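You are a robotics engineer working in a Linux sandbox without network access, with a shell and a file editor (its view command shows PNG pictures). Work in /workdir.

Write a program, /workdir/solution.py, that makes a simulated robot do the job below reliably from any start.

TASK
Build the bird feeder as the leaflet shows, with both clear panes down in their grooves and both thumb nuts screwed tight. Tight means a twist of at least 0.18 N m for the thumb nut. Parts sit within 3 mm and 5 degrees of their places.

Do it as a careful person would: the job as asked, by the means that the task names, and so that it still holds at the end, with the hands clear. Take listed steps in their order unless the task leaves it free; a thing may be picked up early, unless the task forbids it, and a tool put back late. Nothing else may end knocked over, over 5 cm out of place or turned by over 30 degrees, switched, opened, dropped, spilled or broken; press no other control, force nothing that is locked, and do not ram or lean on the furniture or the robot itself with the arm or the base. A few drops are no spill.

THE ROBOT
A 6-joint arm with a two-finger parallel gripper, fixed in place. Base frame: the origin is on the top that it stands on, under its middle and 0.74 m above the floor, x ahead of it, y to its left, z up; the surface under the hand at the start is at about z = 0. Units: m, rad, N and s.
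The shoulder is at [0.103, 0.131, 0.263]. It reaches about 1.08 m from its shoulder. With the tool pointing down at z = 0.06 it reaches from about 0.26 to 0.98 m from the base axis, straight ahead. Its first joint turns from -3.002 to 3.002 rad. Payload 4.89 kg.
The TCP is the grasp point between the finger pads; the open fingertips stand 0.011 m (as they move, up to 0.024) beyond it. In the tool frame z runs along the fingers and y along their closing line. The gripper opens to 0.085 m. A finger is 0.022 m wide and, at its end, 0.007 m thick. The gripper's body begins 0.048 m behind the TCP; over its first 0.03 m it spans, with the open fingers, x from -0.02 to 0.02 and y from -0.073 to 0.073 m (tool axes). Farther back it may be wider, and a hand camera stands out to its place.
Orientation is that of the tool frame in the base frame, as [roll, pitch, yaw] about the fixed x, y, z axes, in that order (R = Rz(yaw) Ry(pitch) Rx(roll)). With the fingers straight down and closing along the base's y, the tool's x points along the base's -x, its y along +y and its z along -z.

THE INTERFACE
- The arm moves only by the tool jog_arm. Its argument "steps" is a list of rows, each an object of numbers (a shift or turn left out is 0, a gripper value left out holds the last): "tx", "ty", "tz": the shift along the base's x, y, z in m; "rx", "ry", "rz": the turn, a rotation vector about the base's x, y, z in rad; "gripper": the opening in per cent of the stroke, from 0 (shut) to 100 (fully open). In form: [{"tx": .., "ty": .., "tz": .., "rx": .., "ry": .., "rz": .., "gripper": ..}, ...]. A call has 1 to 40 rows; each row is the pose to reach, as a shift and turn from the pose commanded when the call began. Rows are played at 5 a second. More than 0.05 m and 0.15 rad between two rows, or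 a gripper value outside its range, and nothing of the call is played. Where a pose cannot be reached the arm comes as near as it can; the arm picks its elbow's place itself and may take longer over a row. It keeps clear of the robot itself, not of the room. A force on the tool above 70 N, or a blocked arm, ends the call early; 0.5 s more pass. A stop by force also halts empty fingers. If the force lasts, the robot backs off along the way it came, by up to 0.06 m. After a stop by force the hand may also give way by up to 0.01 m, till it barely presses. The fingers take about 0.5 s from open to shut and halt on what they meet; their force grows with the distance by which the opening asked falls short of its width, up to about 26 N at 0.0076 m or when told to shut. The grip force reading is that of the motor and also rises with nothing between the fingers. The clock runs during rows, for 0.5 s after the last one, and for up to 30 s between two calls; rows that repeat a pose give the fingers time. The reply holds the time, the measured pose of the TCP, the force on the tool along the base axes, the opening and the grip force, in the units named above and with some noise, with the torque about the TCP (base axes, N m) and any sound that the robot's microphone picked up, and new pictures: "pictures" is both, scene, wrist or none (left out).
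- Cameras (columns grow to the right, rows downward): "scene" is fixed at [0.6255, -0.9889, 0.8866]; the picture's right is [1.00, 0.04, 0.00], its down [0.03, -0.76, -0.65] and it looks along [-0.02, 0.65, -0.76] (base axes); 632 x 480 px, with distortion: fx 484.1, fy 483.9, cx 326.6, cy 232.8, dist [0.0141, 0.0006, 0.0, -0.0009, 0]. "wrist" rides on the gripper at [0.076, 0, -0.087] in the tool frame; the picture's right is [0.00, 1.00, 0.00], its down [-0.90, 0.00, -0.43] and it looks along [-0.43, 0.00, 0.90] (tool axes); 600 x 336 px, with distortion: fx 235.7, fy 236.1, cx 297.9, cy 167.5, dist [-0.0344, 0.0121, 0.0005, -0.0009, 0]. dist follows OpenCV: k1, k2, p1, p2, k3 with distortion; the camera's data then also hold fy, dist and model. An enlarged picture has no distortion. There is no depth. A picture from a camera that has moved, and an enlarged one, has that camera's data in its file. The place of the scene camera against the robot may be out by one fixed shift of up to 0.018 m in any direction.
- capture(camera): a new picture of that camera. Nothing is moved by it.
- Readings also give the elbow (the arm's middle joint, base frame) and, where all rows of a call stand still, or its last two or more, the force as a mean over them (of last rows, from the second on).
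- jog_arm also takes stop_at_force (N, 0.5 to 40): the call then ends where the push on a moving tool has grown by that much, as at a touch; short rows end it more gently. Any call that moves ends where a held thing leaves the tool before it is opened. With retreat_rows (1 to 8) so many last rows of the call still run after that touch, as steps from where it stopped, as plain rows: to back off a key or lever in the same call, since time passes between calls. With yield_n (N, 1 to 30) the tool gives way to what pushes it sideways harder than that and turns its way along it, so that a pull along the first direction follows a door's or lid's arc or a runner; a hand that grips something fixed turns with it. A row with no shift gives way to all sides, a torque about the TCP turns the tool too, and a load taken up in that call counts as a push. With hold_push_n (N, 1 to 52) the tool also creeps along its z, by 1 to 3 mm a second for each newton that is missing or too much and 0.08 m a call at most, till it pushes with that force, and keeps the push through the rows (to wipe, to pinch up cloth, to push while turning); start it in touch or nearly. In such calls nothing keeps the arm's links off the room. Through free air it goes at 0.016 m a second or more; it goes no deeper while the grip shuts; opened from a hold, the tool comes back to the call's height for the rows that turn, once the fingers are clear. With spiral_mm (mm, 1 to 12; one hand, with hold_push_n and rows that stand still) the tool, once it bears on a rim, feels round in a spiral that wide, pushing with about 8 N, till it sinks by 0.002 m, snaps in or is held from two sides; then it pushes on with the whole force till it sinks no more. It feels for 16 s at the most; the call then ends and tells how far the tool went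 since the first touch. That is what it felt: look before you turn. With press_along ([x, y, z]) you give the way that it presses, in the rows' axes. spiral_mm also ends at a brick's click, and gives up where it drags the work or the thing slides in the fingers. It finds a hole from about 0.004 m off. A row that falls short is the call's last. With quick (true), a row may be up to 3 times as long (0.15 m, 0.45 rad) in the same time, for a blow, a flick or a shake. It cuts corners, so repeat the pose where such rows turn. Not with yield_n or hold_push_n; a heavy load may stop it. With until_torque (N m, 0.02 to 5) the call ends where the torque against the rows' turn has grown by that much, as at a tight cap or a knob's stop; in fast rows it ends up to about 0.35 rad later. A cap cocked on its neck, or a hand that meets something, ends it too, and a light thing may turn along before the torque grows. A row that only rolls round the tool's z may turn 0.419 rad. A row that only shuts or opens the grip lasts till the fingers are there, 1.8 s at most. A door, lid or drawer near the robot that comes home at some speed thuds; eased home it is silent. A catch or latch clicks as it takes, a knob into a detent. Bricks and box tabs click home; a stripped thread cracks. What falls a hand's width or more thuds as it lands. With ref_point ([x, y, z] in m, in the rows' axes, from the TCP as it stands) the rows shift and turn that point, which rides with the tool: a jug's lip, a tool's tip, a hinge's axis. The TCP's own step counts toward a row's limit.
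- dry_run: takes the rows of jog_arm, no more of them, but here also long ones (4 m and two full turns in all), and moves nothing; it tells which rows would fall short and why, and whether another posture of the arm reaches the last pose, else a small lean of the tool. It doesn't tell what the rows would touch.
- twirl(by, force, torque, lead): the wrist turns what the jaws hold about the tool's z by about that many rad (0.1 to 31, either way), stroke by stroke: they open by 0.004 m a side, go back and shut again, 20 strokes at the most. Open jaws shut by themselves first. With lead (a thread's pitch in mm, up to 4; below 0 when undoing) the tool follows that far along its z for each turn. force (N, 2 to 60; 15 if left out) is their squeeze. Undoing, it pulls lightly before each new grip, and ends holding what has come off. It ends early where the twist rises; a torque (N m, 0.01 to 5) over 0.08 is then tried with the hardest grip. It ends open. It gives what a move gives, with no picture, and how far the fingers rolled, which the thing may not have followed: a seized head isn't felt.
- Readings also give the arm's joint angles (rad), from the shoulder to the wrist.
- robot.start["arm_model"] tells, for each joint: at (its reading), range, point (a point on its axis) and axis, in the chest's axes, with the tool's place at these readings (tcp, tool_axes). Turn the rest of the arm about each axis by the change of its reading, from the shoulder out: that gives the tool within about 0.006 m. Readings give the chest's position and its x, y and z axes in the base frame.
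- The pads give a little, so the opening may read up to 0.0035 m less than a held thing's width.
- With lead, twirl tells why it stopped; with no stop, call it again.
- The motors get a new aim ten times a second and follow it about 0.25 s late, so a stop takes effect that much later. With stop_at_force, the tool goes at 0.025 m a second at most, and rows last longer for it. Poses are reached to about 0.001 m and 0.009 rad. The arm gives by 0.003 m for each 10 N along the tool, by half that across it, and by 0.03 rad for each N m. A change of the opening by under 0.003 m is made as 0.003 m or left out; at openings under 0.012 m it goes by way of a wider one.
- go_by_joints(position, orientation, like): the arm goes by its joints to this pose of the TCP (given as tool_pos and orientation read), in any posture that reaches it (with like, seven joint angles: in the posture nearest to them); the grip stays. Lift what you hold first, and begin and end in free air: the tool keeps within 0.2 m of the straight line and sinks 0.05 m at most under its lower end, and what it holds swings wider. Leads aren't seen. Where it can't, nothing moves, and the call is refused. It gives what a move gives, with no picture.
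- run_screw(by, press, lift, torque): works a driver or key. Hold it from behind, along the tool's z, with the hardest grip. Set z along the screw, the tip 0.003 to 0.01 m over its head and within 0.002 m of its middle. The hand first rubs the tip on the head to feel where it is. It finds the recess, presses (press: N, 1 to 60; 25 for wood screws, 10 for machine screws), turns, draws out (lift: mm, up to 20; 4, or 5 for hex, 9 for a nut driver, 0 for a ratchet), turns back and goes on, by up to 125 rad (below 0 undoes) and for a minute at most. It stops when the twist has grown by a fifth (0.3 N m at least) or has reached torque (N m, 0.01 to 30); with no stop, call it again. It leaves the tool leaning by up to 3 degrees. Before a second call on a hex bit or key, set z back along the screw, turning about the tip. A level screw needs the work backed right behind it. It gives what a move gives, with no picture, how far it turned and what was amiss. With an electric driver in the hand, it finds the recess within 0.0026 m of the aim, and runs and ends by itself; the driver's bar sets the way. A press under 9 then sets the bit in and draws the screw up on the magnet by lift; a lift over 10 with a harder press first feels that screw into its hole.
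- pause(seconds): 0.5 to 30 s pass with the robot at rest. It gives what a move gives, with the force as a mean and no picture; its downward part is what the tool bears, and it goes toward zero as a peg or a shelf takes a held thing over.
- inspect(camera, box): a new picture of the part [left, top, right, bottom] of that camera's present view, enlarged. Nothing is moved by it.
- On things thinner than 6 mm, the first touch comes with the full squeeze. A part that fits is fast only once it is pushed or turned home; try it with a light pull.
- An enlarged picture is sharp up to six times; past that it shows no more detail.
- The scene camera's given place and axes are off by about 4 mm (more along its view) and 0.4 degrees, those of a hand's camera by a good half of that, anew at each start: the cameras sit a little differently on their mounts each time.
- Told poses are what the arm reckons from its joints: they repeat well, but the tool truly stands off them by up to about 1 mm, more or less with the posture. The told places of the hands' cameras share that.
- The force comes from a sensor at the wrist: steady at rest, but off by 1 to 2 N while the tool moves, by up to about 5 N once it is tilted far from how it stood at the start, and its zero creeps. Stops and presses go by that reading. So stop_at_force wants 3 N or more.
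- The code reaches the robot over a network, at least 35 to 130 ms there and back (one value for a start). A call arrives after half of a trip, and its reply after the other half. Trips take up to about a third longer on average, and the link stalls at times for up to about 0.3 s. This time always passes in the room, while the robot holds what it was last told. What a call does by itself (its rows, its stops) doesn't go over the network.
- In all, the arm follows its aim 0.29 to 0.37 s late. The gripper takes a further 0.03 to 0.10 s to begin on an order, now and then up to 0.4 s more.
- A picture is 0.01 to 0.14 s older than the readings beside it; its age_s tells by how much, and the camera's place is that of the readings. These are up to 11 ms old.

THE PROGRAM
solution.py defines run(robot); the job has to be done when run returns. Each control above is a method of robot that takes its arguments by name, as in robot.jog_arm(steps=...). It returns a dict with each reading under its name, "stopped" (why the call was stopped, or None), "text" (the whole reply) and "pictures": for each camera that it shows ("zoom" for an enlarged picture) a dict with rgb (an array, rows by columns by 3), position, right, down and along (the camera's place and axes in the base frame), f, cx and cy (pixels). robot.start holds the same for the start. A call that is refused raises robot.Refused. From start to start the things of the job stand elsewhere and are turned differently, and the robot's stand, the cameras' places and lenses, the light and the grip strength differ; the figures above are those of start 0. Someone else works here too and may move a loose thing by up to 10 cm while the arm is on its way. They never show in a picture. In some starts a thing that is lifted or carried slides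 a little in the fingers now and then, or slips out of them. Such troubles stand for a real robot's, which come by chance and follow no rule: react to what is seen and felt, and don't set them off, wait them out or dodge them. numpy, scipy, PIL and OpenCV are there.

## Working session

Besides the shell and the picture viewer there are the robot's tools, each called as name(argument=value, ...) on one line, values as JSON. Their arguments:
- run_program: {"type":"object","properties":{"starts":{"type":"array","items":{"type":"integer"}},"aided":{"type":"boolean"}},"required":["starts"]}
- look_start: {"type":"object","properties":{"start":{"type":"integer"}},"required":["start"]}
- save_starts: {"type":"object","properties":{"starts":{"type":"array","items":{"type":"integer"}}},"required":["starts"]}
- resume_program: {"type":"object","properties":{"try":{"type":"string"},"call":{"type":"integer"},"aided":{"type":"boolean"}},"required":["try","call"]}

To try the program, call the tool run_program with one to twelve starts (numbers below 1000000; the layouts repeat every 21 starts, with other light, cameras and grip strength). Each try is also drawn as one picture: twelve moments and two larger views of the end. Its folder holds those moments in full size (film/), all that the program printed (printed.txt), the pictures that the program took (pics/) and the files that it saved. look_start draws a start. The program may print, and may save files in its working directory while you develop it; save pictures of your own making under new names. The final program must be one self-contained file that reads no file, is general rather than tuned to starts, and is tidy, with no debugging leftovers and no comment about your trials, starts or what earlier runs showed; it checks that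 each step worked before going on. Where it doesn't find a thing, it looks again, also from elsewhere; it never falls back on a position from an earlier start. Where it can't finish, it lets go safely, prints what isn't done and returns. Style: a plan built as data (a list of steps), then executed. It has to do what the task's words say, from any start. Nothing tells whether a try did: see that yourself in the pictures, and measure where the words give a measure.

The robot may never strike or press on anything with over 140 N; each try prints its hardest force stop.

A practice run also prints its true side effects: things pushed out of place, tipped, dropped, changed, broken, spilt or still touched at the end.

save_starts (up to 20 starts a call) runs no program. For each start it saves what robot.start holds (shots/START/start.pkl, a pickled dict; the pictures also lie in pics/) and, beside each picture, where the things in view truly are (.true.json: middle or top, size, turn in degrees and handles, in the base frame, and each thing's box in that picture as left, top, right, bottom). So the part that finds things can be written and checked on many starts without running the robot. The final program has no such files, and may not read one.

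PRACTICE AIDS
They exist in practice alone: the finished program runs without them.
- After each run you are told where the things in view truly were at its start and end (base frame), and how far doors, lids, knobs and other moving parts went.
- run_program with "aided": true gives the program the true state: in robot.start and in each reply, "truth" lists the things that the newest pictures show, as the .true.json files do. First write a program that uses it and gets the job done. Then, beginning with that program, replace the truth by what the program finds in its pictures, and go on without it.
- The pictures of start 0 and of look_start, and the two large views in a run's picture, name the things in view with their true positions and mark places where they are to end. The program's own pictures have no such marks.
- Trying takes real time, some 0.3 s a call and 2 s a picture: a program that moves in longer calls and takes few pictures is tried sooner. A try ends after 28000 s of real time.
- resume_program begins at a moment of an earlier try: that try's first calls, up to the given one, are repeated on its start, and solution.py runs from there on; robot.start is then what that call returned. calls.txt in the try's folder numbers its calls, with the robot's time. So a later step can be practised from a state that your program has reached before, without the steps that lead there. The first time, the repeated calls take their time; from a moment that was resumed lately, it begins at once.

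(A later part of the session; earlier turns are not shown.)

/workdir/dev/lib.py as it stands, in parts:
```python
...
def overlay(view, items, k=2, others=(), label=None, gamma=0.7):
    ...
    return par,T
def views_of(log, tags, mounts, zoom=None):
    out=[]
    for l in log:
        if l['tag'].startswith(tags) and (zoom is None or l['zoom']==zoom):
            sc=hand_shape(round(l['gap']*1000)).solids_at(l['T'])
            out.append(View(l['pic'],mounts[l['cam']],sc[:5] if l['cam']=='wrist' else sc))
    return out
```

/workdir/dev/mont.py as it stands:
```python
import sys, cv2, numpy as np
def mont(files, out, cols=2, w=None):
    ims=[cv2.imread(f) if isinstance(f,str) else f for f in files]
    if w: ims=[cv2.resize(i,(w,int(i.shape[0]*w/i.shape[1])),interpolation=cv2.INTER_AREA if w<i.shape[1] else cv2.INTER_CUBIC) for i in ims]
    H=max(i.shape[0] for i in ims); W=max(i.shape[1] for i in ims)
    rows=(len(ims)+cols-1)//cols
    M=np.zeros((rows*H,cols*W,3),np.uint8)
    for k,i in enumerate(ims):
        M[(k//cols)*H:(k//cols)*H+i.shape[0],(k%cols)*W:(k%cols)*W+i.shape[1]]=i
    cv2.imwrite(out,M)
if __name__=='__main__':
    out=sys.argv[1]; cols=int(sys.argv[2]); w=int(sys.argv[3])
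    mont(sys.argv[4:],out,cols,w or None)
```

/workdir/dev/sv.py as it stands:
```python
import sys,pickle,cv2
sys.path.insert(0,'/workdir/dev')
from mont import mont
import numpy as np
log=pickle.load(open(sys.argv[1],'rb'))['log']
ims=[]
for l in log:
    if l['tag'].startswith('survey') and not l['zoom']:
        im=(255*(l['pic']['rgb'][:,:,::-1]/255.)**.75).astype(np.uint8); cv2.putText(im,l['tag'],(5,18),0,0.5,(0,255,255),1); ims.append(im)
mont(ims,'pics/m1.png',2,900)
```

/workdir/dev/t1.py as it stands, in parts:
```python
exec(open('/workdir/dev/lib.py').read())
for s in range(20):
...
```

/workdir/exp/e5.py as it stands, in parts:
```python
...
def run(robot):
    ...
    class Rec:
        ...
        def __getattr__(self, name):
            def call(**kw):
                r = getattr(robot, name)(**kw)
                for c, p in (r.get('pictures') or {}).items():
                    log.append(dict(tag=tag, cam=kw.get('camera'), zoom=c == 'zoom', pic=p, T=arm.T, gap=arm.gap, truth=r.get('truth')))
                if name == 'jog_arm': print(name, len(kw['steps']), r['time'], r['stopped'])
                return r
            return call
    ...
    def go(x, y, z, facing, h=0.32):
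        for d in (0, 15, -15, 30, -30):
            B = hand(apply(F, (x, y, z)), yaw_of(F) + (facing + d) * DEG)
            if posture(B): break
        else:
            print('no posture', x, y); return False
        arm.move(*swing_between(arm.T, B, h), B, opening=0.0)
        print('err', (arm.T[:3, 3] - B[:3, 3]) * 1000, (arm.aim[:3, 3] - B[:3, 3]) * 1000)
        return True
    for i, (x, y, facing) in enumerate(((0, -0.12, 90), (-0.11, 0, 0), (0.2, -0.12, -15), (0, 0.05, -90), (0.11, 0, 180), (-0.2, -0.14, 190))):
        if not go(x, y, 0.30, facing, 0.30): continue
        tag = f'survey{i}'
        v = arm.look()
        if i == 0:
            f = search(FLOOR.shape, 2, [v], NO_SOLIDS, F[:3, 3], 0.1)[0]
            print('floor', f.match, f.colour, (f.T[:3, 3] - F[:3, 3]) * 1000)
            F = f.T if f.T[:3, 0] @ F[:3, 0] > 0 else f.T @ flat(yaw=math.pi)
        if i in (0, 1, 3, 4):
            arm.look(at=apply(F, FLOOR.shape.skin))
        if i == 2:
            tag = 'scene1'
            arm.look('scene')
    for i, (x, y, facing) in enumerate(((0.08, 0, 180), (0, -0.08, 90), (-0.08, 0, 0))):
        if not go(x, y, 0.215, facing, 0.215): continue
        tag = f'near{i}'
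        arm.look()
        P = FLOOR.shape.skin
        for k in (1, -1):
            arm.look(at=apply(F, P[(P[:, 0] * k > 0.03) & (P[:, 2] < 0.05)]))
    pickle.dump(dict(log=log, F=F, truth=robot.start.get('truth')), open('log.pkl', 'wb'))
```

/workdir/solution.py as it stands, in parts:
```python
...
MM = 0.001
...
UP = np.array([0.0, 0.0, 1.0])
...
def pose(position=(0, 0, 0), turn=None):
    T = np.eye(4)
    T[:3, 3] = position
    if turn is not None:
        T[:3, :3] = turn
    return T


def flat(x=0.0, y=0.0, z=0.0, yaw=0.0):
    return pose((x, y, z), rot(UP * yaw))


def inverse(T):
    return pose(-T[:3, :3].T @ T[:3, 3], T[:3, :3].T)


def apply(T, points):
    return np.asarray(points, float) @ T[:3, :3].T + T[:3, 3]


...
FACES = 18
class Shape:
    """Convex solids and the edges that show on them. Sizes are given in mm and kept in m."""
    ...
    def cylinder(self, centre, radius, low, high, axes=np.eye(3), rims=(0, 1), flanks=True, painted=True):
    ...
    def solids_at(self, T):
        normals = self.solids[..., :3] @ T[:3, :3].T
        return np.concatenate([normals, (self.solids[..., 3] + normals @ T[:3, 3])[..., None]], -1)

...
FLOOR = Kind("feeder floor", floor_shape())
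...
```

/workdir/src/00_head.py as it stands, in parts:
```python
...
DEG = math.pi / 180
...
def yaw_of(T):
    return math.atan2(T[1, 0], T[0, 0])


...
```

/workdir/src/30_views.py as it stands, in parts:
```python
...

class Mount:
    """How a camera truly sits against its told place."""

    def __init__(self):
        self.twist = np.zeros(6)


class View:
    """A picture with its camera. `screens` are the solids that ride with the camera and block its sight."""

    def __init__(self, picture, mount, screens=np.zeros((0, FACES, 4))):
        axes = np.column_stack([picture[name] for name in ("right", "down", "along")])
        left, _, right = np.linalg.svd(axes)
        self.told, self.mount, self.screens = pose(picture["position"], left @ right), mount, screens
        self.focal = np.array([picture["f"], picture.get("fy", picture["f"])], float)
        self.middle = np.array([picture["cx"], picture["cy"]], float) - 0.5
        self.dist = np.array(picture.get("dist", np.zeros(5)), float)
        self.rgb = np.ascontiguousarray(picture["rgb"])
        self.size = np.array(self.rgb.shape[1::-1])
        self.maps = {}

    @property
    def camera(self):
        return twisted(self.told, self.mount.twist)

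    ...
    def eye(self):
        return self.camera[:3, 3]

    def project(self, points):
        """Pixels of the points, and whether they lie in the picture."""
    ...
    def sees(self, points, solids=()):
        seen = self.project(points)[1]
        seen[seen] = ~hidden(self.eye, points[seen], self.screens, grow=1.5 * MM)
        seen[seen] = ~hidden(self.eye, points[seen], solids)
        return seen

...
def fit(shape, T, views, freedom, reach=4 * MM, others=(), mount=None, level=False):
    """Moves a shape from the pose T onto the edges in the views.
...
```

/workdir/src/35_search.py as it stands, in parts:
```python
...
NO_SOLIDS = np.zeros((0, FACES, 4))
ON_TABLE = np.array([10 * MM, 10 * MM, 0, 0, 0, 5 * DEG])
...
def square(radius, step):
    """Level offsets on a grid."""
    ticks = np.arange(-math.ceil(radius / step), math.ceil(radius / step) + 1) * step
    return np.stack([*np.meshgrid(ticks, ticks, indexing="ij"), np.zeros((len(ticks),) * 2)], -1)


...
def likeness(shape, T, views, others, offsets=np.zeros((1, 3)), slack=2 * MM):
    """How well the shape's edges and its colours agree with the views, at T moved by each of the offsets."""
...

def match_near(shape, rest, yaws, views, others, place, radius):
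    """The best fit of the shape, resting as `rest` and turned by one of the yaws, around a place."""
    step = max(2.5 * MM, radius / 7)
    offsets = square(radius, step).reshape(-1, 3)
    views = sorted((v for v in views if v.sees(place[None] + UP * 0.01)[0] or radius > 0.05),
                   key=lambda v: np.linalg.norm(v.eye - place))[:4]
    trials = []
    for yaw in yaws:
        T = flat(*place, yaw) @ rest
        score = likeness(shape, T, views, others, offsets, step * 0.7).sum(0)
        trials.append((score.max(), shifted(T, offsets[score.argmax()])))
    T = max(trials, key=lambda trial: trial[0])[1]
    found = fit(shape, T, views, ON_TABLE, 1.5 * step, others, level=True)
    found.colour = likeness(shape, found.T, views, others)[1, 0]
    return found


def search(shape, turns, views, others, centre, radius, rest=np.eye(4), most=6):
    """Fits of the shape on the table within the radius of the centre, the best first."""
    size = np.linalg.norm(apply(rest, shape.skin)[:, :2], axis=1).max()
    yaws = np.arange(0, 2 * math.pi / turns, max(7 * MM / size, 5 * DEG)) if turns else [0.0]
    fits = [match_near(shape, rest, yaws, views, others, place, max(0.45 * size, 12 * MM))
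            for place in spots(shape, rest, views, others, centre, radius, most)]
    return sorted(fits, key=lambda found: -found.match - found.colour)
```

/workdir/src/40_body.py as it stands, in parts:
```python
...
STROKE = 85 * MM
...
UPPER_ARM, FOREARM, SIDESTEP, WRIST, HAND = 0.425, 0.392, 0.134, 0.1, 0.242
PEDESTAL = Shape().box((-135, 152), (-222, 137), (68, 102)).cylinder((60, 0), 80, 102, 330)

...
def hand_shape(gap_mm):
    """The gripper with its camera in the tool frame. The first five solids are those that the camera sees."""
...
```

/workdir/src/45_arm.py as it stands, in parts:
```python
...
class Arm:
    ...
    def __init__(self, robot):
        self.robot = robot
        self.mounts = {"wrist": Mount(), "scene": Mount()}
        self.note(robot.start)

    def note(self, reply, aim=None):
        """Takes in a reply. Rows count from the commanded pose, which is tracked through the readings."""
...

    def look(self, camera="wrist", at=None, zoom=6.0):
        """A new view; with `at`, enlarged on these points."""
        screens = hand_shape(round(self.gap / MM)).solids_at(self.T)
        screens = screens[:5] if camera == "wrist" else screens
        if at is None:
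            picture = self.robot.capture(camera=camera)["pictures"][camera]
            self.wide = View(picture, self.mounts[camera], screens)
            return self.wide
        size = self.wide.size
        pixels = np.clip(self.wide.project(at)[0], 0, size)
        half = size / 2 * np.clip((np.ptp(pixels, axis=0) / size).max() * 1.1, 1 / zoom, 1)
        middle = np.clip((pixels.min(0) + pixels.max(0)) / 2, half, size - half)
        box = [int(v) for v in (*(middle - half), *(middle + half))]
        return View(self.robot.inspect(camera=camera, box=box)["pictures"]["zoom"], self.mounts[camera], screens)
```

```bash
cd /workdir; python3 - <<'E'
import pickle, numpy as np
log=pickle.load(open('runs/009_start12/log.pkl','rb'))['log']
for l in log[1:3]: print({k:v for k,v in l['pic'].items() if k!='rgb'})
p='src/35_search.py'; s=open(p).read()
a=s.index('def match_near'); b=s.index('def search')
s=s[:a]+'''def match_near(shape, rest, yaws, views, others, place, radius):
    """The best fit of the shape, resting as `rest` and turned by one of the yaws, around a place."""
    views = sorted((v for v in views if v.sees(place[None] + UP * 0.01, others)[0] or radius > 0.05),
                   key=lambda v: np.linalg.norm(v.eye - place))[:4]
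    step, pitch = max(2.5 * MM, radius / 7), yaws[1] - yaws[0] if len(yaws) > 1 else 0.0
    while True:
        offsets, trials = square(radius, step).reshape(-1, 3), []
        for yaw in yaws:
            score = likeness(shape, flat(*place, yaw) @ rest, views, others, offsets, step * 0.7).sum(0)
            trials.append((score.max(), place + offsets[score.argmax()], yaw))
        _, place, yaw = max(trials, key=lambda trial: trial[0])
        if step < 4.5 * MM:
            break
        radius, step, yaws = 3.5 * step, step / 3, np.unique(yaw + pitch * np.linspace(-1, 1, 5))
    found = fit(shape, flat(*place, yaw) @ rest, views, ON_TABLE, max(1.5 * step, 4 * MM), others, level=True)
    found.colour = likeness(shape, found.T, views, others)[1, 0]
    return found


'''+s[b:]
open(p,'w').write(s)

p='src/30_views.py'; s=open(p).read()
s=s.replace('''class Mount:
    """How a camera truly sits against its told place."""

    def __init__(self):
        self.twist = np.zeros(6)
''','''def told_place(picture):
    left, _, right = np.linalg.svd(np.column_stack([picture[name] for name in ("right", "down", "along")]))
    return pose(picture["position"], left @ right)


class Mount:
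    """How a camera sits on what carries it: as told, and the correction that has been found for that."""

    def __init__(self, told):
        self.told, self.twist = told, np.zeros(6)
''')
s=s.replace('''    """A picture with its camera. `screens` are the solids that ride with the camera and block its sight."""

    def __init__(self, picture, mount, screens=np.zeros((0, FACES, 4))):
        axes = np.column_stack([picture[name] for name in ("right", "down", "along")])
        left, _, right = np.linalg.svd(axes)
        self.told, self.mount, self.screens = pose(picture["position"], left @ right), mount, screens
''','''    """A picture with its camera. `screens` are the solids of the robot that block its sight."""

    def __init__(self, picture, mount, carrier, screens):
        self.told, self.mount, self.screens = carrier @ mount.told, mount, screens
''')
open(p,'w').write(s)

p='src/45_arm.py'; s=open(p).read()
s=s.replace('''        self.mounts = {"wrist": Mount(), "scene": Mount()}
        self.note(robot.start)
''','''        pictures = self.note(robot.start)["pictures"]
        self.mounts = {"wrist": Mount(inverse(self.T) @ told_place(pictures["wrist"])),
                       "scene": Mount(told_place(pictures["scene"]))}
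''')
a=s.index('    def look(')
s=s[:a]+'''    def view(self, camera, picture):
        screens = hand_shape(round(self.gap / MM)).solids_at(self.T)
        if camera == "wrist":
            return View(picture, self.mounts[camera], self.T, screens[:5])
        return View(picture, self.mounts[camera], np.eye(4), screens)

    def look(self, camera="wrist"):
        return self.view(camera, self.robot.capture(camera=camera)["pictures"][camera])

    def look_closer(self, wide, points, camera="wrist"):
        """An enlarged view of these points in the present wide view."""
        pixels = np.clip(wide.project(points)[0], 0, wide.size)
        half = wide.size / 2 * np.clip((np.ptp(pixels, axis=0) / wide.size).max() * 1.15, 1 / 6, 0.9)
        middle = np.clip((pixels.min(0) + pixels.max(0)) / 2, half, wide.size - half)
        box = [int(v) for v in (*(middle - half), *(middle + half))]
        return self.view(camera, self.robot.inspect(camera=camera, box=box)["pictures"]["zoom"])
'''
open(p,'w').write(s)

p='src/40_body.py'; s=open(p).read()
s=s.replace("PEDESTAL = Shape().box((-135, 152), (-222, 137), (68, 102)).cylinder((60, 0), 80, 102, 330)",
"PEDESTAL = (Shape().cylinder((0, 0), 128, 0, 20).box((-135, 152), (-222, 137), (68, 102))\n            .cylinder((60, 0), 80, 102, 330))")
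open(p,'w').write(s)

p='dev/lib.py'; s=open(p).read()
a=s.index('def views_of')
s=s[:a]+'''def mounts_of(log):
    w=[l for l in log if l['cam']=='wrist'][0]; c=[l for l in log if l['cam']=='scene'][0]
    return {'wrist':Mount(inverse(w['T'])@told_place(w['pic'])),'scene':Mount(told_place(c['pic']))}
def view_of(l, mounts):
    sc=hand_shape(round(l['gap']*1000)).solids_at(l['T'])
    return View(l['pic'],mounts['wrist'],l['T'],sc[:5]) if l['cam']=='wrist' else View(l['pic'],mounts['scene'],np.eye(4),sc)
def views_of(log, tags, mounts, zoom=None):
    return [view_of(l,mounts) for l in log if l['tag'].startswith(tags) and (zoom is None or l['zoom']==zoom)]
'''
open(p,'w').write(s)

p='exp/e5.py'; s=open(p).read()
s=s.replace("                if name == 'jog_arm': print(name, len(kw['steps']), r['time'], r['stopped'])\n","")
s=s.replace("        print('err', (arm.T[:3, 3] - B[:3, 3]) * 1000, (arm.aim[:3, 3] - B[:3, 3]) * 1000)\n","")
s=s.replace("opening=0.0","opening=STROKE")
s=s.replace("((0, -0.12, 90), (-0.11, 0, 0), (0.2, -0.12, -15), (0, 0.05, -90), (0.11, 0, 180), (-0.2, -0.14, 190))","((0, -0.09, 90), (-0.2, -0.2, 90), (0.22, -0.2, 90), (-0.07, 0, 0), (0.2, 0.03, -90), (0, 0.06, -90), (-0.24, 0, -90))")
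s=s.replace("if i in (0, 1, 3, 4):\n            arm.look(at=apply(F, FLOOR.shape.skin))","if i in (0, 3, 5):\n            arm.look_closer(v, apply(F, FLOOR.shape.skin))")
s=s.replace("((0.08, 0, 180), (0, -0.08, 90), (-0.08, 0, 0))","((0, 0.04, -90), (-0.05, 0, 0), (0, -0.05, 90))")
s=s.replace("        arm.look()\n        P","        v = arm.look()\n        P").replace("arm.look(at=apply(F, P[","arm.look_closer(v, apply(F, P[")
s=s.replace("print('floor', f.match, f.colour, (f.T[:3, 3] - F[:3, 3]) * 1000)","print('floor %.2f %.2f' % (f.match, f.colour))")
open(p,'w').write(s)
E
cat src/*.py exp/e5.py > solution.py; python3 -c "import solution"
```

```text
{'position': array([ 0.5896, -0.1909,  0.3873]), 'right': array([-0.9795,  0.2016, -0.0061]), 'down': array([0.1794, 0.8847, 0.4302]), 'along': array([ 0.0922,  0.4202, -0.9027]), 'f': 235.7, 'cx': 297.9, 'cy': 167.5, 'fy': 236.1, 'dist': array([-0.0344,  0.0121,  0.0005, -0.0009,  0.    ]), 'model': 'radial', 'age_s': 0.119}
{'position': array([ 0.5896, -0.1908,  0.3873]), 'right': array([-0.9794,  0.2018, -0.0062]), 'down': array([0.1796, 0.8847, 0.4302]), 'along': array([ 0.0924,  0.4202, -0.9027]), 'f': 586.7, 'cx': 286.4, 'cy': 147.0, 'age_s': 0.11}
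```

run_program(starts=[0,1,2,3,4,5,6,8,10,12], aided=true)

```text
start 0: the program ran to its end; ended at 37 s after 31 calls; force stops 0; side effects: none; picture: runs/010_start0/film.png
truly, at the start (base frame, m): feeder floor middle [0.557, -0.267, 0.085], turned -54.0 degrees; gable middle [0.384, 0.002, 0.061], turned -115.0 degrees; hopper pane middle [0.347, -0.079, 0.044], turned -25.0 degrees; perch middle [0.462, -0.499, 0.02], turned -38.0 degrees; suet peg middle [0.632, -0.506, 0.045], turned -65.0 degrees; suet roll middle [0.598, -0.653, 0.023], turned 9.0 degrees; water dish middle [0.291, -0.147, 0.017], turned -50.0 degrees; sealing washer middle [0.356, -0.333, 0.005], turned 8.0 degrees; gable middle [0.408, 0.053, 0.061], turned -115.0 degrees; hopper pane middle [0.364, -0.043, 0.044], turned -25.0 degrees; perch middle [0.49, -0.465, 0.02], turned -38.0 degrees; suet peg middle [0.676, -0.485, 0.045], turned -65.0 degrees; suet roll middle [0.664, -0.606, 0.023], turned 123.0 degrees; water dish middle [0.198, -0.281, 0.017], turned 56.0 degrees; sealing washer middle [0.48, -0.596, 0.005], turned -84.0 degrees; seed wedge middle [0.281, -0.256, 0.013], turned -50.0 degrees
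truly, at the end (base frame, m): feeder floor middle [0.557, -0.267, 0.085], turned -54.0 degrees; gable middle [0.384, 0.002, 0.061], turned -115.0 degrees; hopper pane middle [0.347, -0.079, 0.044], turned -25.0 degrees; perch middle [0.462, -0.499, 0.02], turned -38.0 degrees; suet peg middle [0.632, -0.506, 0.045], turned -65.0 degrees; suet roll middle [0.598, -0.653, 0.023], turned 9.0 degrees; water dish middle [0.291, -0.147, 0.017], turned -50.0 degrees; sealing washer middle [0.356, -0.333, 0.005], turned 8.0 degrees; gable middle [0.408, 0.053, 0.061], turned -115.0 degrees; hopper pane middle [0.364, -0.043, 0.044], turned -25.0 degrees; perch middle [0.49, -0.465, 0.02], turned -38.0 degrees; suet peg middle [0.676, -0.485, 0.045], turned -65.0 degrees; suet roll middle [0.664, -0.606, 0.023], turned 123.0 degrees; water dish middle [0.198, -0.281, 0.017], turned 56.0 degrees; sealing washer middle [0.48, -0.596, 0.005], turned -84.0 degrees; seed wedge middle [0.281, -0.256, 0.013], turned -50.0 degrees
floor 0.69 1.00

start 1: the program ran to its end; ended at 60 s after 33 calls; force stops 0; side effects: none; picture: runs/010_start1/film.png
truly, at the start (base frame, m): feeder floor middle [0.556, -0.264, 0.085], turned -46.0 degrees; gable middle [0.381, -0.084, 0.061], turned -158.0 degrees; hopper pane middle [0.299, -0.118, 0.044], turned -68.0 degrees; perch middle [0.429, -0.451, 0.02], turned -34.0 degrees; suet peg middle [0.634, -0.572, 0.045], turned -14.0 degrees; suet roll middle [0.763, -0.684, 0.023], turned -32.0 degrees; water dish middle [0.235, -0.182, 0.017], turned -32.0 degrees; sealing washer middle [0.641, -0.698, 0.005], turned -20.0 degrees; gable middle [0.434, -0.063, 0.061], turned -158.0 degrees; hopper pane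 middle [0.336, -0.103, 0.044], turned -68.0 degrees; perch middle [0.454, -0.415, 0.02], turned -34.0 degrees; suet peg middle [0.645, -0.526, 0.045], turned -14.0 degrees; suet roll middle [0.514, -0.547, 0.023], turned -48.0 degrees; water dish middle [0.178, -0.249, 0.017], turned -83.0 degrees; sealing washer middle [0.313, -0.411, 0.005], turned 94.0 degrees; seed wedge middle [0.28, -0.331, 0.013], turned -75.0 degrees
truly, at the end (base frame, m): feeder floor middle [0.556, -0.264, 0.085], turned -46.0 degrees; gable middle [0.381, -0.084, 0.061], turned -158.0 degrees; hopper pane middle [0.299, -0.118, 0.044], turned -68.0 degrees; perch middle [0.429, -0.451, 0.02], turned -34.0 degrees; suet peg middle [0.634, -0.572, 0.045], turned -14.0 degrees; suet roll middle [0.763, -0.684, 0.023], turned -32.0 degrees; water dish middle [0.235, -0.182, 0.017], turned -32.0 degrees; sealing washer middle [0.641, -0.698, 0.005], turned -20.0 degrees; gable middle [0.434, -0.063, 0.061], turned -158.0 degrees; hopper pane middle [0.336, -0.103, 0.044], turned -68.0 degrees; perch middle [0.454, -0.415, 0.02], turned -34.0 degrees; suet peg middle [0.645, -0.526, 0.045], turned -14.0 degrees; suet roll middle [0.514, -0.547, 0.023], turned -48.0 degrees; water dish middle [0.178, -0.249, 0.017], turned -83.0 degrees; sealing washer middle [0.313, -0.411, 0.005], turned 94.0 degrees; seed wedge middle [0.28, -0.331, 0.013], turned -75.0 degrees
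floor 0.44 0.76

start 2: the program ran to its end; ended at 39 s after 31 calls; force stops 0; side effects: none; picture: runs/010_start2/film.png
truly, at the start (base frame, m): feeder floor middle [0.536, -0.296, 0.085], turned -42.0 degrees; gable middle [0.315, -0.086, 0.061], turned -104.0 degrees; hopper pane middle [0.293, -0.172, 0.044], turned -14.0 degrees; perch middle [0.393, -0.437, 0.02], turned -54.0 degrees; suet peg middle [0.494, -0.539, 0.045], turned -54.0 degrees; suet roll middle [0.663, -0.505, 0.023], turned -41.0 degrees; water dish middle [0.276, -0.404, 0.017], turned 43.0 degrees; sealing washer middle [0.658, -0.591, 0.005], turned -106.0 degrees; gable middle [0.329, -0.031, 0.061], turned -104.0 degrees; hopper pane middle [0.303, -0.133, 0.044], turned -14.0 degrees; perch middle [0.429, -0.411, 0.02], turned -54.0 degrees; suet peg middle [0.533, -0.51, 0.045], turned -54.0 degrees; suet roll middle [0.606, -0.675, 0.023], turned 12.0 degrees; water dish middle [0.188, -0.196, 0.017], turned 109.0 degrees; sealing washer middle [0.731, -0.25, 0.005], turned 178.0 degrees; seed wedge middle [0.296, -0.332, 0.013], turned -51.0 degrees
truly, at the end (base frame, m): feeder floor middle [0.536, -0.296, 0.085], turned -42.0 degrees; gable middle [0.315, -0.086, 0.061], turned -104.0 degrees; hopper pane middle [0.293, -0.172, 0.044], turned -14.0 degrees; perch middle [0.393, -0.437, 0.02], turned -54.0 degrees; suet peg middle [0.494, -0.539, 0.045], turned -54.0 degrees; suet roll middle [0.663, -0.505, 0.023], turned -41.0 degrees; water dish middle [0.276, -0.404, 0.017], turned 43.0 degrees; sealing washer middle [0.658, -0.591, 0.005], turned -106.0 degrees; gable middle [0.329, -0.031, 0.061], turned -104.0 degrees; hopper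 pane middle [0.303, -0.133, 0.044], turned -14.0 degrees; perch middle [0.429, -0.411, 0.02], turned -54.0 degrees; suet peg middle [0.533, -0.51, 0.045], turned -54.0 degrees; suet roll middle [0.606, -0.675, 0.023], turned 12.0 degrees; water dish middle [0.188, -0.196, 0.017], turned 109.0 degrees; sealing washer middle [0.731, -0.25, 0.005], turned 178.0 degrees; seed wedge middle [0.296, -0.332, 0.013], turned -51.0 degrees
floor 0.82 1.00

start 3: the program ran to its end; ended at 58 s after 33 calls; force stops 0; side effects: none; picture: runs/010_start3/film.png
truly, at the start (base frame, m): feeder floor middle [0.565, -0.273, 0.085], turned -40.0 degrees; gable middle [0.385, -0.077, 0.061], turned -143.0 degrees; hopper pane middle [0.314, -0.13, 0.044], turned -53.0 degrees; perch middle [0.405, -0.459, 0.02], turned -37.0 degrees; suet peg middle [0.482, -0.547, 0.045], turned -48.0 degrees; suet roll middle [0.848, -0.667, 0.023], turned 37.0 degrees; water dish middle [0.269, -0.199, 0.017], turned -16.0 degrees; sealing washer middle [0.772, -0.595, 0.005], turned 8.0 degrees; gable middle [0.431, -0.043, 0.061], turned -143.0 degrees; hopper pane middle [0.346, -0.106, 0.044], turned -53.0 degrees; perch middle [0.431, -0.423, 0.02], turned -37.0 degrees; suet peg middle [0.518, -0.515, 0.045], turned -48.0 degrees; suet roll middle [0.72, -0.704, 0.023], turned 177.0 degrees; water dish middle [0.294, 0.005, 0.017], turned -50.0 degrees; sealing washer middle [0.593, -0.535, 0.005], turned 120.0 degrees; seed wedge middle [0.328, -0.278, 0.013], turned -34.0 degrees
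truly, at the end (base frame, m): feeder floor middle [0.565, -0.273, 0.085], turned -40.0 degrees; gable middle [0.385, -0.077, 0.061], turned -143.0 degrees; hopper pane middle [0.314, -0.13, 0.044], turned -53.0 degrees; perch middle [0.405, -0.459, 0.02], turned -37.0 degrees; suet peg middle [0.482, -0.547, 0.045], turned -48.0 degrees; suet roll middle [0.848, -0.667, 0.023], turned 37.0 degrees; water dish middle [0.269, -0.199, 0.017], turned -16.0 degrees; sealing washer middle [0.772, -0.595, 0.005], turned 8.0 degrees; gable middle [0.431, -0.043, 0.061], turned -143.0 degrees; hopper pane middle [0.346, -0.106, 0.044], turned -53.0 degrees; perch middle [0.431, -0.423, 0.02], turned -37.0 degrees; suet peg middle [0.518, -0.515, 0.045], turned -48.0 degrees; suet roll middle [0.72, -0.704, 0.023], turned 177.0 degrees; water dish middle [0.294, 0.005, 0.017], turned -50.0 degrees; sealing washer middle [0.593, -0.535, 0.005], turned 120.0 degrees; seed wedge middle [0.328, -0.278, 0.013], turned -34.0 degrees
floor 0.38 0.78

start 4: the program ran to its end; ended at 39 s after 31 calls; force stops 0; side effects: none; picture: runs/010_start4/film.png
truly, at the start (base frame, m): feeder floor middle [0.526, -0.285, 0.085], turned -49.0 degrees; gable middle [0.355, -0.056, 0.061], turned -141.0 degrees; hopper pane middle [0.286, -0.112, 0.044], turned -51.0 degrees; perch middle [0.376, -0.441, 0.02], turned -56.0 degrees; suet peg middle [0.481, -0.543, 0.045], turned -36.0 degrees; suet roll middle [0.719, -0.659, 0.023], turned -116.0 degrees; water dish middle [0.238, -0.32, 0.017], turned 139.0 degrees; sealing washer middle [0.657, -0.475, 0.005], turned -14.0 degrees; gable middle [0.399, -0.019, 0.061], turned -141.0 degrees; hopper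 pane middle [0.317, -0.087, 0.044], turned -51.0 degrees; perch middle [0.412, -0.417, 0.02], turned -56.0 degrees; suet peg middle [0.509, -0.504, 0.045], turned -36.0 degrees; suet roll middle [0.629, -0.691, 0.023], turned -43.0 degrees; water dish middle [0.189, -0.152, 0.017], turned -32.0 degrees; sealing washer middle [0.639, -0.561, 0.005], turned 46.0 degrees; seed wedge middle [0.3, -0.287, 0.013], turned -46.0 degrees
truly, at the end (base frame, m): feeder floor middle [0.526, -0.285, 0.085], turned -49.0 degrees; gable middle [0.355, -0.056, 0.061], turned -141.0 degrees; hopper pane middle [0.286, -0.112, 0.044], turned -51.0 degrees; perch middle [0.376, -0.441, 0.02], turned -56.0 degrees; suet peg middle [0.481, -0.543, 0.045], turned -36.0 degrees; suet roll middle [0.719, -0.659, 0.023], turned -116.0 degrees; water dish middle [0.238, -0.32, 0.017], turned 139.0 degrees; sealing washer middle [0.657, -0.475, 0.005], turned -14.0 degrees; gable middle [0.399, -0.019, 0.061], turned -141.0 degrees; hopper pane middle [0.317, -0.087, 0.044], turned -51.0 degrees; perch middle [0.412, -0.417, 0.02], turned -56.0 degrees; suet peg middle [0.509, -0.504, 0.045], turned -36.0 degrees; suet roll middle [0.629, -0.691, 0.023], turned -43.0 degrees; water dish middle [0.189, -0.152, 0.017], turned -32.0 degrees; sealing washer middle [0.639, -0.561, 0.005], turned 46.0 degrees; seed wedge middle [0.3, -0.287, 0.013], turned -46.0 degrees
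floor 0.46 0.92

start 5: the program ran to its end; ended at 40 s after 31 calls; force stops 0; side effects: none; picture: runs/010_start5/film.png
truly, at the start (base frame, m): feeder floor middle [0.268, 0.533, 0.085], turned 56.0 degrees; gable middle [0.069, 0.337, 0.061], turned -38.0 degrees; hopper pane middle [0.138, 0.282, 0.044], turned 52.0 degrees; perch middle [0.483, 0.404, 0.02], turned 47.0 degrees; suet peg middle [0.578, 0.504, 0.045], turned 39.0 degrees; suet roll middle [0.704, 0.769, 0.023], turned 143.0 degrees; water dish middle [0.239, 0.21, 0.017], turned -11.0 degrees; sealing washer middle [0.518, 0.614, 0.005], turned 57.0 degrees; gable middle [0.024, 0.372, 0.061], turned -38.0 degrees; hopper pane middle [0.107, 0.306, 0.044], turned 52.0 degrees; perch middle [0.451, 0.434, 0.02], turned 47.0 degrees; suet peg middle [0.548, 0.542, 0.045], turned 39.0 degrees; suet roll middle [0.684, 0.628, 0.023], turned 101.0 degrees; water dish middle [0.332, 0.243, 0.017], turned 176.0 degrees; sealing washer middle [0.74, 0.693, 0.005], turned 122.0 degrees; seed wedge middle [0.301, 0.325, 0.013], turned 45.0 degrees
truly, at the end (base frame, m): feeder floor middle [0.268, 0.533, 0.085], turned 56.0 degrees; gable middle [0.069, 0.337, 0.061], turned -38.0 degrees; hopper pane middle [0.138, 0.282, 0.044], turned 52.0 degrees; perch middle [0.483, 0.404, 0.02], turned 47.0 degrees; suet peg middle [0.578, 0.504, 0.045], turned 39.0 degrees; suet roll middle [0.704, 0.769, 0.023], turned 143.0 degrees; water dish middle [0.239, 0.21, 0.017], turned -11.0 degrees; sealing washer middle [0.518, 0.614, 0.005], turned 57.0 degrees; gable middle [0.024, 0.372, 0.061], turned -38.0 degrees; hopper pane middle [0.107, 0.306, 0.044], turned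 52.0 degrees; perch middle [0.451, 0.434, 0.02], turned 47.0 degrees; suet peg middle [0.548, 0.542, 0.045], turned 39.0 degrees; suet roll middle [0.684, 0.628, 0.023], turned 101.0 degrees; water dish middle [0.332, 0.243, 0.017], turned 176.0 degrees; sealing washer middle [0.74, 0.693, 0.005], turned 122.0 degrees; seed wedge middle [0.301, 0.325, 0.013], turned 45.0 degrees
floor 0.86 1.00

start 6: the program ran to its end; ended at 40 s after 31 calls; force stops 0; side effects: none; picture: runs/010_start6/film.png
truly, at the start (base frame, m): feeder floor middle [0.508, -0.302, 0.085], turned -31.0 degrees; gable middle [0.355, -0.089, 0.061], turned -140.0 degrees; hopper pane middle [0.287, -0.147, 0.044], turned -50.0 degrees; perch middle [0.394, -0.505, 0.02], turned -59.0 degrees; suet peg middle [0.465, -0.61, 0.045], turned -57.0 degrees; suet roll middle [0.565, -0.632, 0.023], turned -163.0 degrees; water dish middle [0.223, -0.418, 0.017], turned 7.0 degrees; sealing washer middle [0.523, -0.677, 0.005], turned -128.0 degrees; gable middle [0.398, -0.052, 0.061], turned -140.0 degrees; hopper pane middle [0.318, -0.121, 0.044], turned -50.0 degrees; perch middle [0.432, -0.483, 0.02], turned -59.0 degrees; suet peg middle [0.505, -0.584, 0.045], turned -57.0 degrees; suet roll middle [0.724, -0.797, 0.023], turned 13.0 degrees; water dish middle [0.225, -0.189, 0.017], turned 118.0 degrees; sealing washer middle [0.598, -0.688, 0.005], turned 152.0 degrees; seed wedge middle [0.306, -0.381, 0.013], turned -56.0 degrees
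truly, at the end (base frame, m): feeder floor middle [0.508, -0.302, 0.085], turned -31.0 degrees; gable middle [0.355, -0.089, 0.061], turned -140.0 degrees; hopper pane middle [0.287, -0.147, 0.044], turned -50.0 degrees; perch middle [0.394, -0.505, 0.02], turned -59.0 degrees; suet peg middle [0.465, -0.61, 0.045], turned -57.0 degrees; suet roll middle [0.565, -0.632, 0.023], turned -163.0 degrees; water dish middle [0.223, -0.418, 0.017], turned 7.0 degrees; sealing washer middle [0.523, -0.677, 0.005], turned -128.0 degrees; gable middle [0.398, -0.052, 0.061], turned -140.0 degrees; hopper pane middle [0.318, -0.121, 0.044], turned -50.0 degrees; perch middle [0.432, -0.483, 0.02], turned -59.0 degrees; suet peg middle [0.505, -0.584, 0.045], turned -57.0 degrees; suet roll middle [0.724, -0.797, 0.023], turned 13.0 degrees; water dish middle [0.225, -0.189, 0.017], turned 118.0 degrees; sealing washer middle [0.598, -0.688, 0.005], turned 152.0 degrees; seed wedge middle [0.306, -0.381, 0.013], turned -56.0 degrees
floor 0.75 1.00

start 8: the program ran to its end; ended at 40 s after 31 calls; force stops 0; side effects: none; picture: runs/010_start8/film.png
truly, at the start (base frame, m): feeder floor middle [0.527, -0.312, 0.085], turned -45.0 degrees; gable middle [0.343, -0.101, 0.061], turned -159.0 degrees; hopper pane middle [0.26, -0.132, 0.044], turned -69.0 degrees; perch middle [0.392, -0.456, 0.02], turned -49.0 degrees; suet peg middle [0.48, -0.562, 0.045], turned -35.0 degrees; suet roll middle [0.626, -0.698, 0.023], turned -26.0 degrees; water dish middle [0.279, -0.427, 0.017], turned -146.0 degrees; sealing washer middle [0.432, -0.62, 0.005], turned -36.0 degrees; gable middle [0.396, -0.081, 0.061], turned -159.0 degrees; hopper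 pane middle [0.297, -0.118, 0.044], turned -69.0 degrees; perch middle [0.426, -0.427, 0.02], turned -49.0 degrees; suet peg middle [0.508, -0.523, 0.045], turned -35.0 degrees; suet roll middle [0.791, -0.703, 0.023], turned 89.0 degrees; water dish middle [0.171, -0.28, 0.017], turned -63.0 degrees; sealing washer middle [0.75, -0.417, 0.005], turned 134.0 degrees; seed wedge middle [0.265, -0.256, 0.013], turned -38.0 degrees
truly, at the end (base frame, m): feeder floor middle [0.527, -0.312, 0.085], turned -45.0 degrees; gable middle [0.343, -0.101, 0.061], turned -159.0 degrees; hopper pane middle [0.26, -0.132, 0.044], turned -69.0 degrees; perch middle [0.392, -0.456, 0.02], turned -49.0 degrees; suet peg middle [0.48, -0.562, 0.045], turned -35.0 degrees; suet roll middle [0.626, -0.698, 0.023], turned -26.0 degrees; water dish middle [0.279, -0.427, 0.017], turned -146.0 degrees; sealing washer middle [0.432, -0.62, 0.005], turned -36.0 degrees; gable middle [0.396, -0.081, 0.061], turned -159.0 degrees; hopper pane middle [0.297, -0.118, 0.044], turned -69.0 degrees; perch middle [0.426, -0.427, 0.02], turned -49.0 degrees; suet peg middle [0.508, -0.523, 0.045], turned -35.0 degrees; suet roll middle [0.791, -0.703, 0.023], turned 89.0 degrees; water dish middle [0.171, -0.28, 0.017], turned -63.0 degrees; sealing washer middle [0.75, -0.417, 0.005], turned 134.0 degrees; seed wedge middle [0.265, -0.256, 0.013], turned -38.0 degrees
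floor 0.81 0.96

start 10: the program ran to its end; ended at 40 s after 31 calls; force stops 0; side effects: none; picture: runs/010_start10/film.png
truly, at the start (base frame, m): feeder floor middle [0.552, -0.271, 0.085], turned -47.0 degrees; gable middle [0.351, -0.098, 0.061], turned -127.0 degrees; hopper pane middle [0.298, -0.169, 0.044], turned -37.0 degrees; perch middle [0.389, -0.431, 0.02], turned -57.0 degrees; suet peg middle [0.477, -0.56, 0.045], turned -52.0 degrees; suet roll middle [0.667, -0.546, 0.023], turned -82.0 degrees; water dish middle [0.331, 0.079, 0.017], turned -149.0 degrees; sealing washer middle [0.78, -0.692, 0.005], turned 106.0 degrees; gable middle [0.385, -0.052, 0.061], turned -127.0 degrees; hopper pane middle [0.322, -0.137, 0.044], turned -37.0 degrees; perch middle [0.426, -0.407, 0.02], turned -57.0 degrees; suet peg middle [0.514, -0.53, 0.045], turned -52.0 degrees; suet roll middle [0.568, -0.624, 0.023], turned -158.0 degrees; water dish middle [0.184, -0.187, 0.017], turned -7.0 degrees; sealing washer middle [0.714, -0.648, 0.005], turned 19.0 degrees; seed wedge middle [0.285, -0.273, 0.013], turned -36.0 degrees
truly, at the end (base frame, m): feeder floor middle [0.552, -0.271, 0.085], turned -47.0 degrees; gable middle [0.351, -0.098, 0.061], turned -127.0 degrees; hopper pane middle [0.298, -0.169, 0.044], turned -37.0 degrees; perch middle [0.389, -0.431, 0.02], turned -57.0 degrees; suet peg middle [0.477, -0.56, 0.045], turned -52.0 degrees; suet roll middle [0.667, -0.546, 0.023], turned -82.0 degrees; water dish middle [0.331, 0.079, 0.017], turned -149.0 degrees; sealing washer middle [0.78, -0.692, 0.005], turned 106.0 degrees; gable middle [0.385, -0.052, 0.061], turned -127.0 degrees; hopper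 pane middle [0.322, -0.137, 0.044], turned -37.0 degrees; perch middle [0.426, -0.407, 0.02], turned -57.0 degrees; suet peg middle [0.514, -0.53, 0.045], turned -52.0 degrees; suet roll middle [0.568, -0.624, 0.023], turned -158.0 degrees; water dish middle [0.184, -0.187, 0.017], turned -7.0 degrees; sealing washer middle [0.714, -0.648, 0.005], turned 19.0 degrees; seed wedge middle [0.285, -0.273, 0.013], turned -36.0 degrees
floor 0.47 0.95

start 12: the program ran to its end; ended at 38 s after 31 calls; force stops 0; side effects: none; picture: runs/010_start12/film.png
truly, at the start (base frame, m): feeder floor middle [0.62, 0.001, 0.085], turned -12.0 degrees; gable middle [0.364, 0.022, 0.061], turned -103.0 degrees; hopper pane middle [0.343, -0.065, 0.044], turned -13.0 degrees; perch middle [0.617, -0.213, 0.02], turned 6.0 degrees; suet peg middle [0.749, -0.218, 0.045], turned -7.0 degrees; suet roll middle [1.072, -0.193, 0.023], turned -119.0 degrees; water dish middle [0.452, -0.255, 0.017], turned -168.0 degrees; sealing washer middle [0.629, -0.271, 0.005], turned -110.0 degrees; gable middle [0.377, 0.077, 0.061], turned -103.0 degrees; hopper pane middle [0.352, -0.026, 0.044], turned -13.0 degrees; perch middle [0.613, -0.169, 0.02], turned 6.0 degrees; suet peg middle [0.754, -0.17, 0.045], turned -7.0 degrees; suet roll middle [0.823, -0.241, 0.023], turned -116.0 degrees; water dish middle [0.17, -0.072, 0.017], turned 37.0 degrees; sealing washer middle [0.873, -0.144, 0.005], turned 166.0 degrees; seed wedge middle [0.454, -0.172, 0.013], turned 7.0 degrees
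truly, at the end (base frame, m): feeder floor middle [0.62, 0.001, 0.085], turned -12.0 degrees; gable middle [0.364, 0.022, 0.061], turned -103.0 degrees; hopper pane middle [0.343, -0.065, 0.044], turned -13.0 degrees; perch middle [0.617, -0.213, 0.02], turned 6.0 degrees; suet peg middle [0.749, -0.218, 0.045], turned -7.0 degrees; suet roll middle [1.072, -0.193, 0.023], turned -119.0 degrees; water dish middle [0.452, -0.255, 0.017], turned -168.0 degrees; sealing washer middle [0.629, -0.271, 0.005], turned -110.0 degrees; gable middle [0.377, 0.077, 0.061], turned -103.0 degrees; hopper pane middle [0.352, -0.026, 0.044], turned -13.0 degrees; perch middle [0.613, -0.169, 0.02], turned 6.0 degrees; suet peg middle [0.754, -0.17, 0.045], turned -7.0 degrees; suet roll middle [0.823, -0.241, 0.023], turned -116.0 degrees; water dish middle [0.17, -0.072, 0.017], turned 37.0 degrees; sealing washer middle [0.873, -0.144, 0.005], turned 166.0 degrees; seed wedge middle [0.454, -0.172, 0.013], turned 7.0 degrees
floor 0.58 0.94
```

```bash
cd /workdir; python3 dev/sv.py runs/010_start3/log.pkl; du -sh runs; df -h . | tail -1
```

```text
350M	runs
/dev/vda        252G  1.8G   80G   3% /
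```

```bash
cd /workdir
cat >> dev/lib.py <<'E'
def true_floor(D):
    t=D['truth'][0] if isinstance(D['truth'],list) else D['truth']['things'][0]
    return flat(*t['centre'][:2],0,t['yaw']*DEG)
E
cat > /tmp/a.py <<'E'
exec(open('/workdir/dev/lib.py').read())
ims=[]
for s in (1,3,4,10):
    D=pickle.load(open(f'runs/010_start{s}/log.pkl','rb')); log=D['log']; m=mounts_of(log)
    v=views_of(log,'survey0',m,False)[0]; F=true_floor(D)
    d=inverse(F)@D['F']; g=fit(FLOOR.shape,F,[v],ON_TABLE,5*MM)
    print(s,d[:3,3]*1000,yaw_of(d)/DEG,'from truth',g.match,(inverse(F)@g.T)[:3,3]*1000, likeness(FLOOR.shape,D['F'],[v],NO_SOLIDS).ravel(), likeness(FLOOR.shape,g.T,[v],NO_SOLIDS).ravel())
    ims.append(overlay(v,[(FLOOR.shape,D['F'])],1.5,label=str(s)))
mont(ims,'pics/m1.png',2,900)
E
python3 /tmp/a.py
```

```text
1 [-14.95 -18.05  -0.  ] -87.13874465075591 from truth 0.8811619718309859 [-2.04  0.08 -0.  ] [0.2  0.68] [0.59 0.97]
3 [ 18.13 -17.48  -0.  ] -89.01361883610251 from truth 0.8912280701754386 [-0.26  0.8   0.  ] [0.18 0.69] [0.58 1.  ]
4 [-1.61 16.53  0.  ] 8.133339006151795 from truth 0.7284710017574693 [ 0.47 -0.85 -0.  ] [0.21 0.86] [0.49 0.99]
10 [ 4.08  6.28 -0.  ] 11.964237919472504 from truth 0.7080035180299032 [ 0.41 -2.48 -0.  ] [0.19 0.91] [0.48 1.  ]
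```

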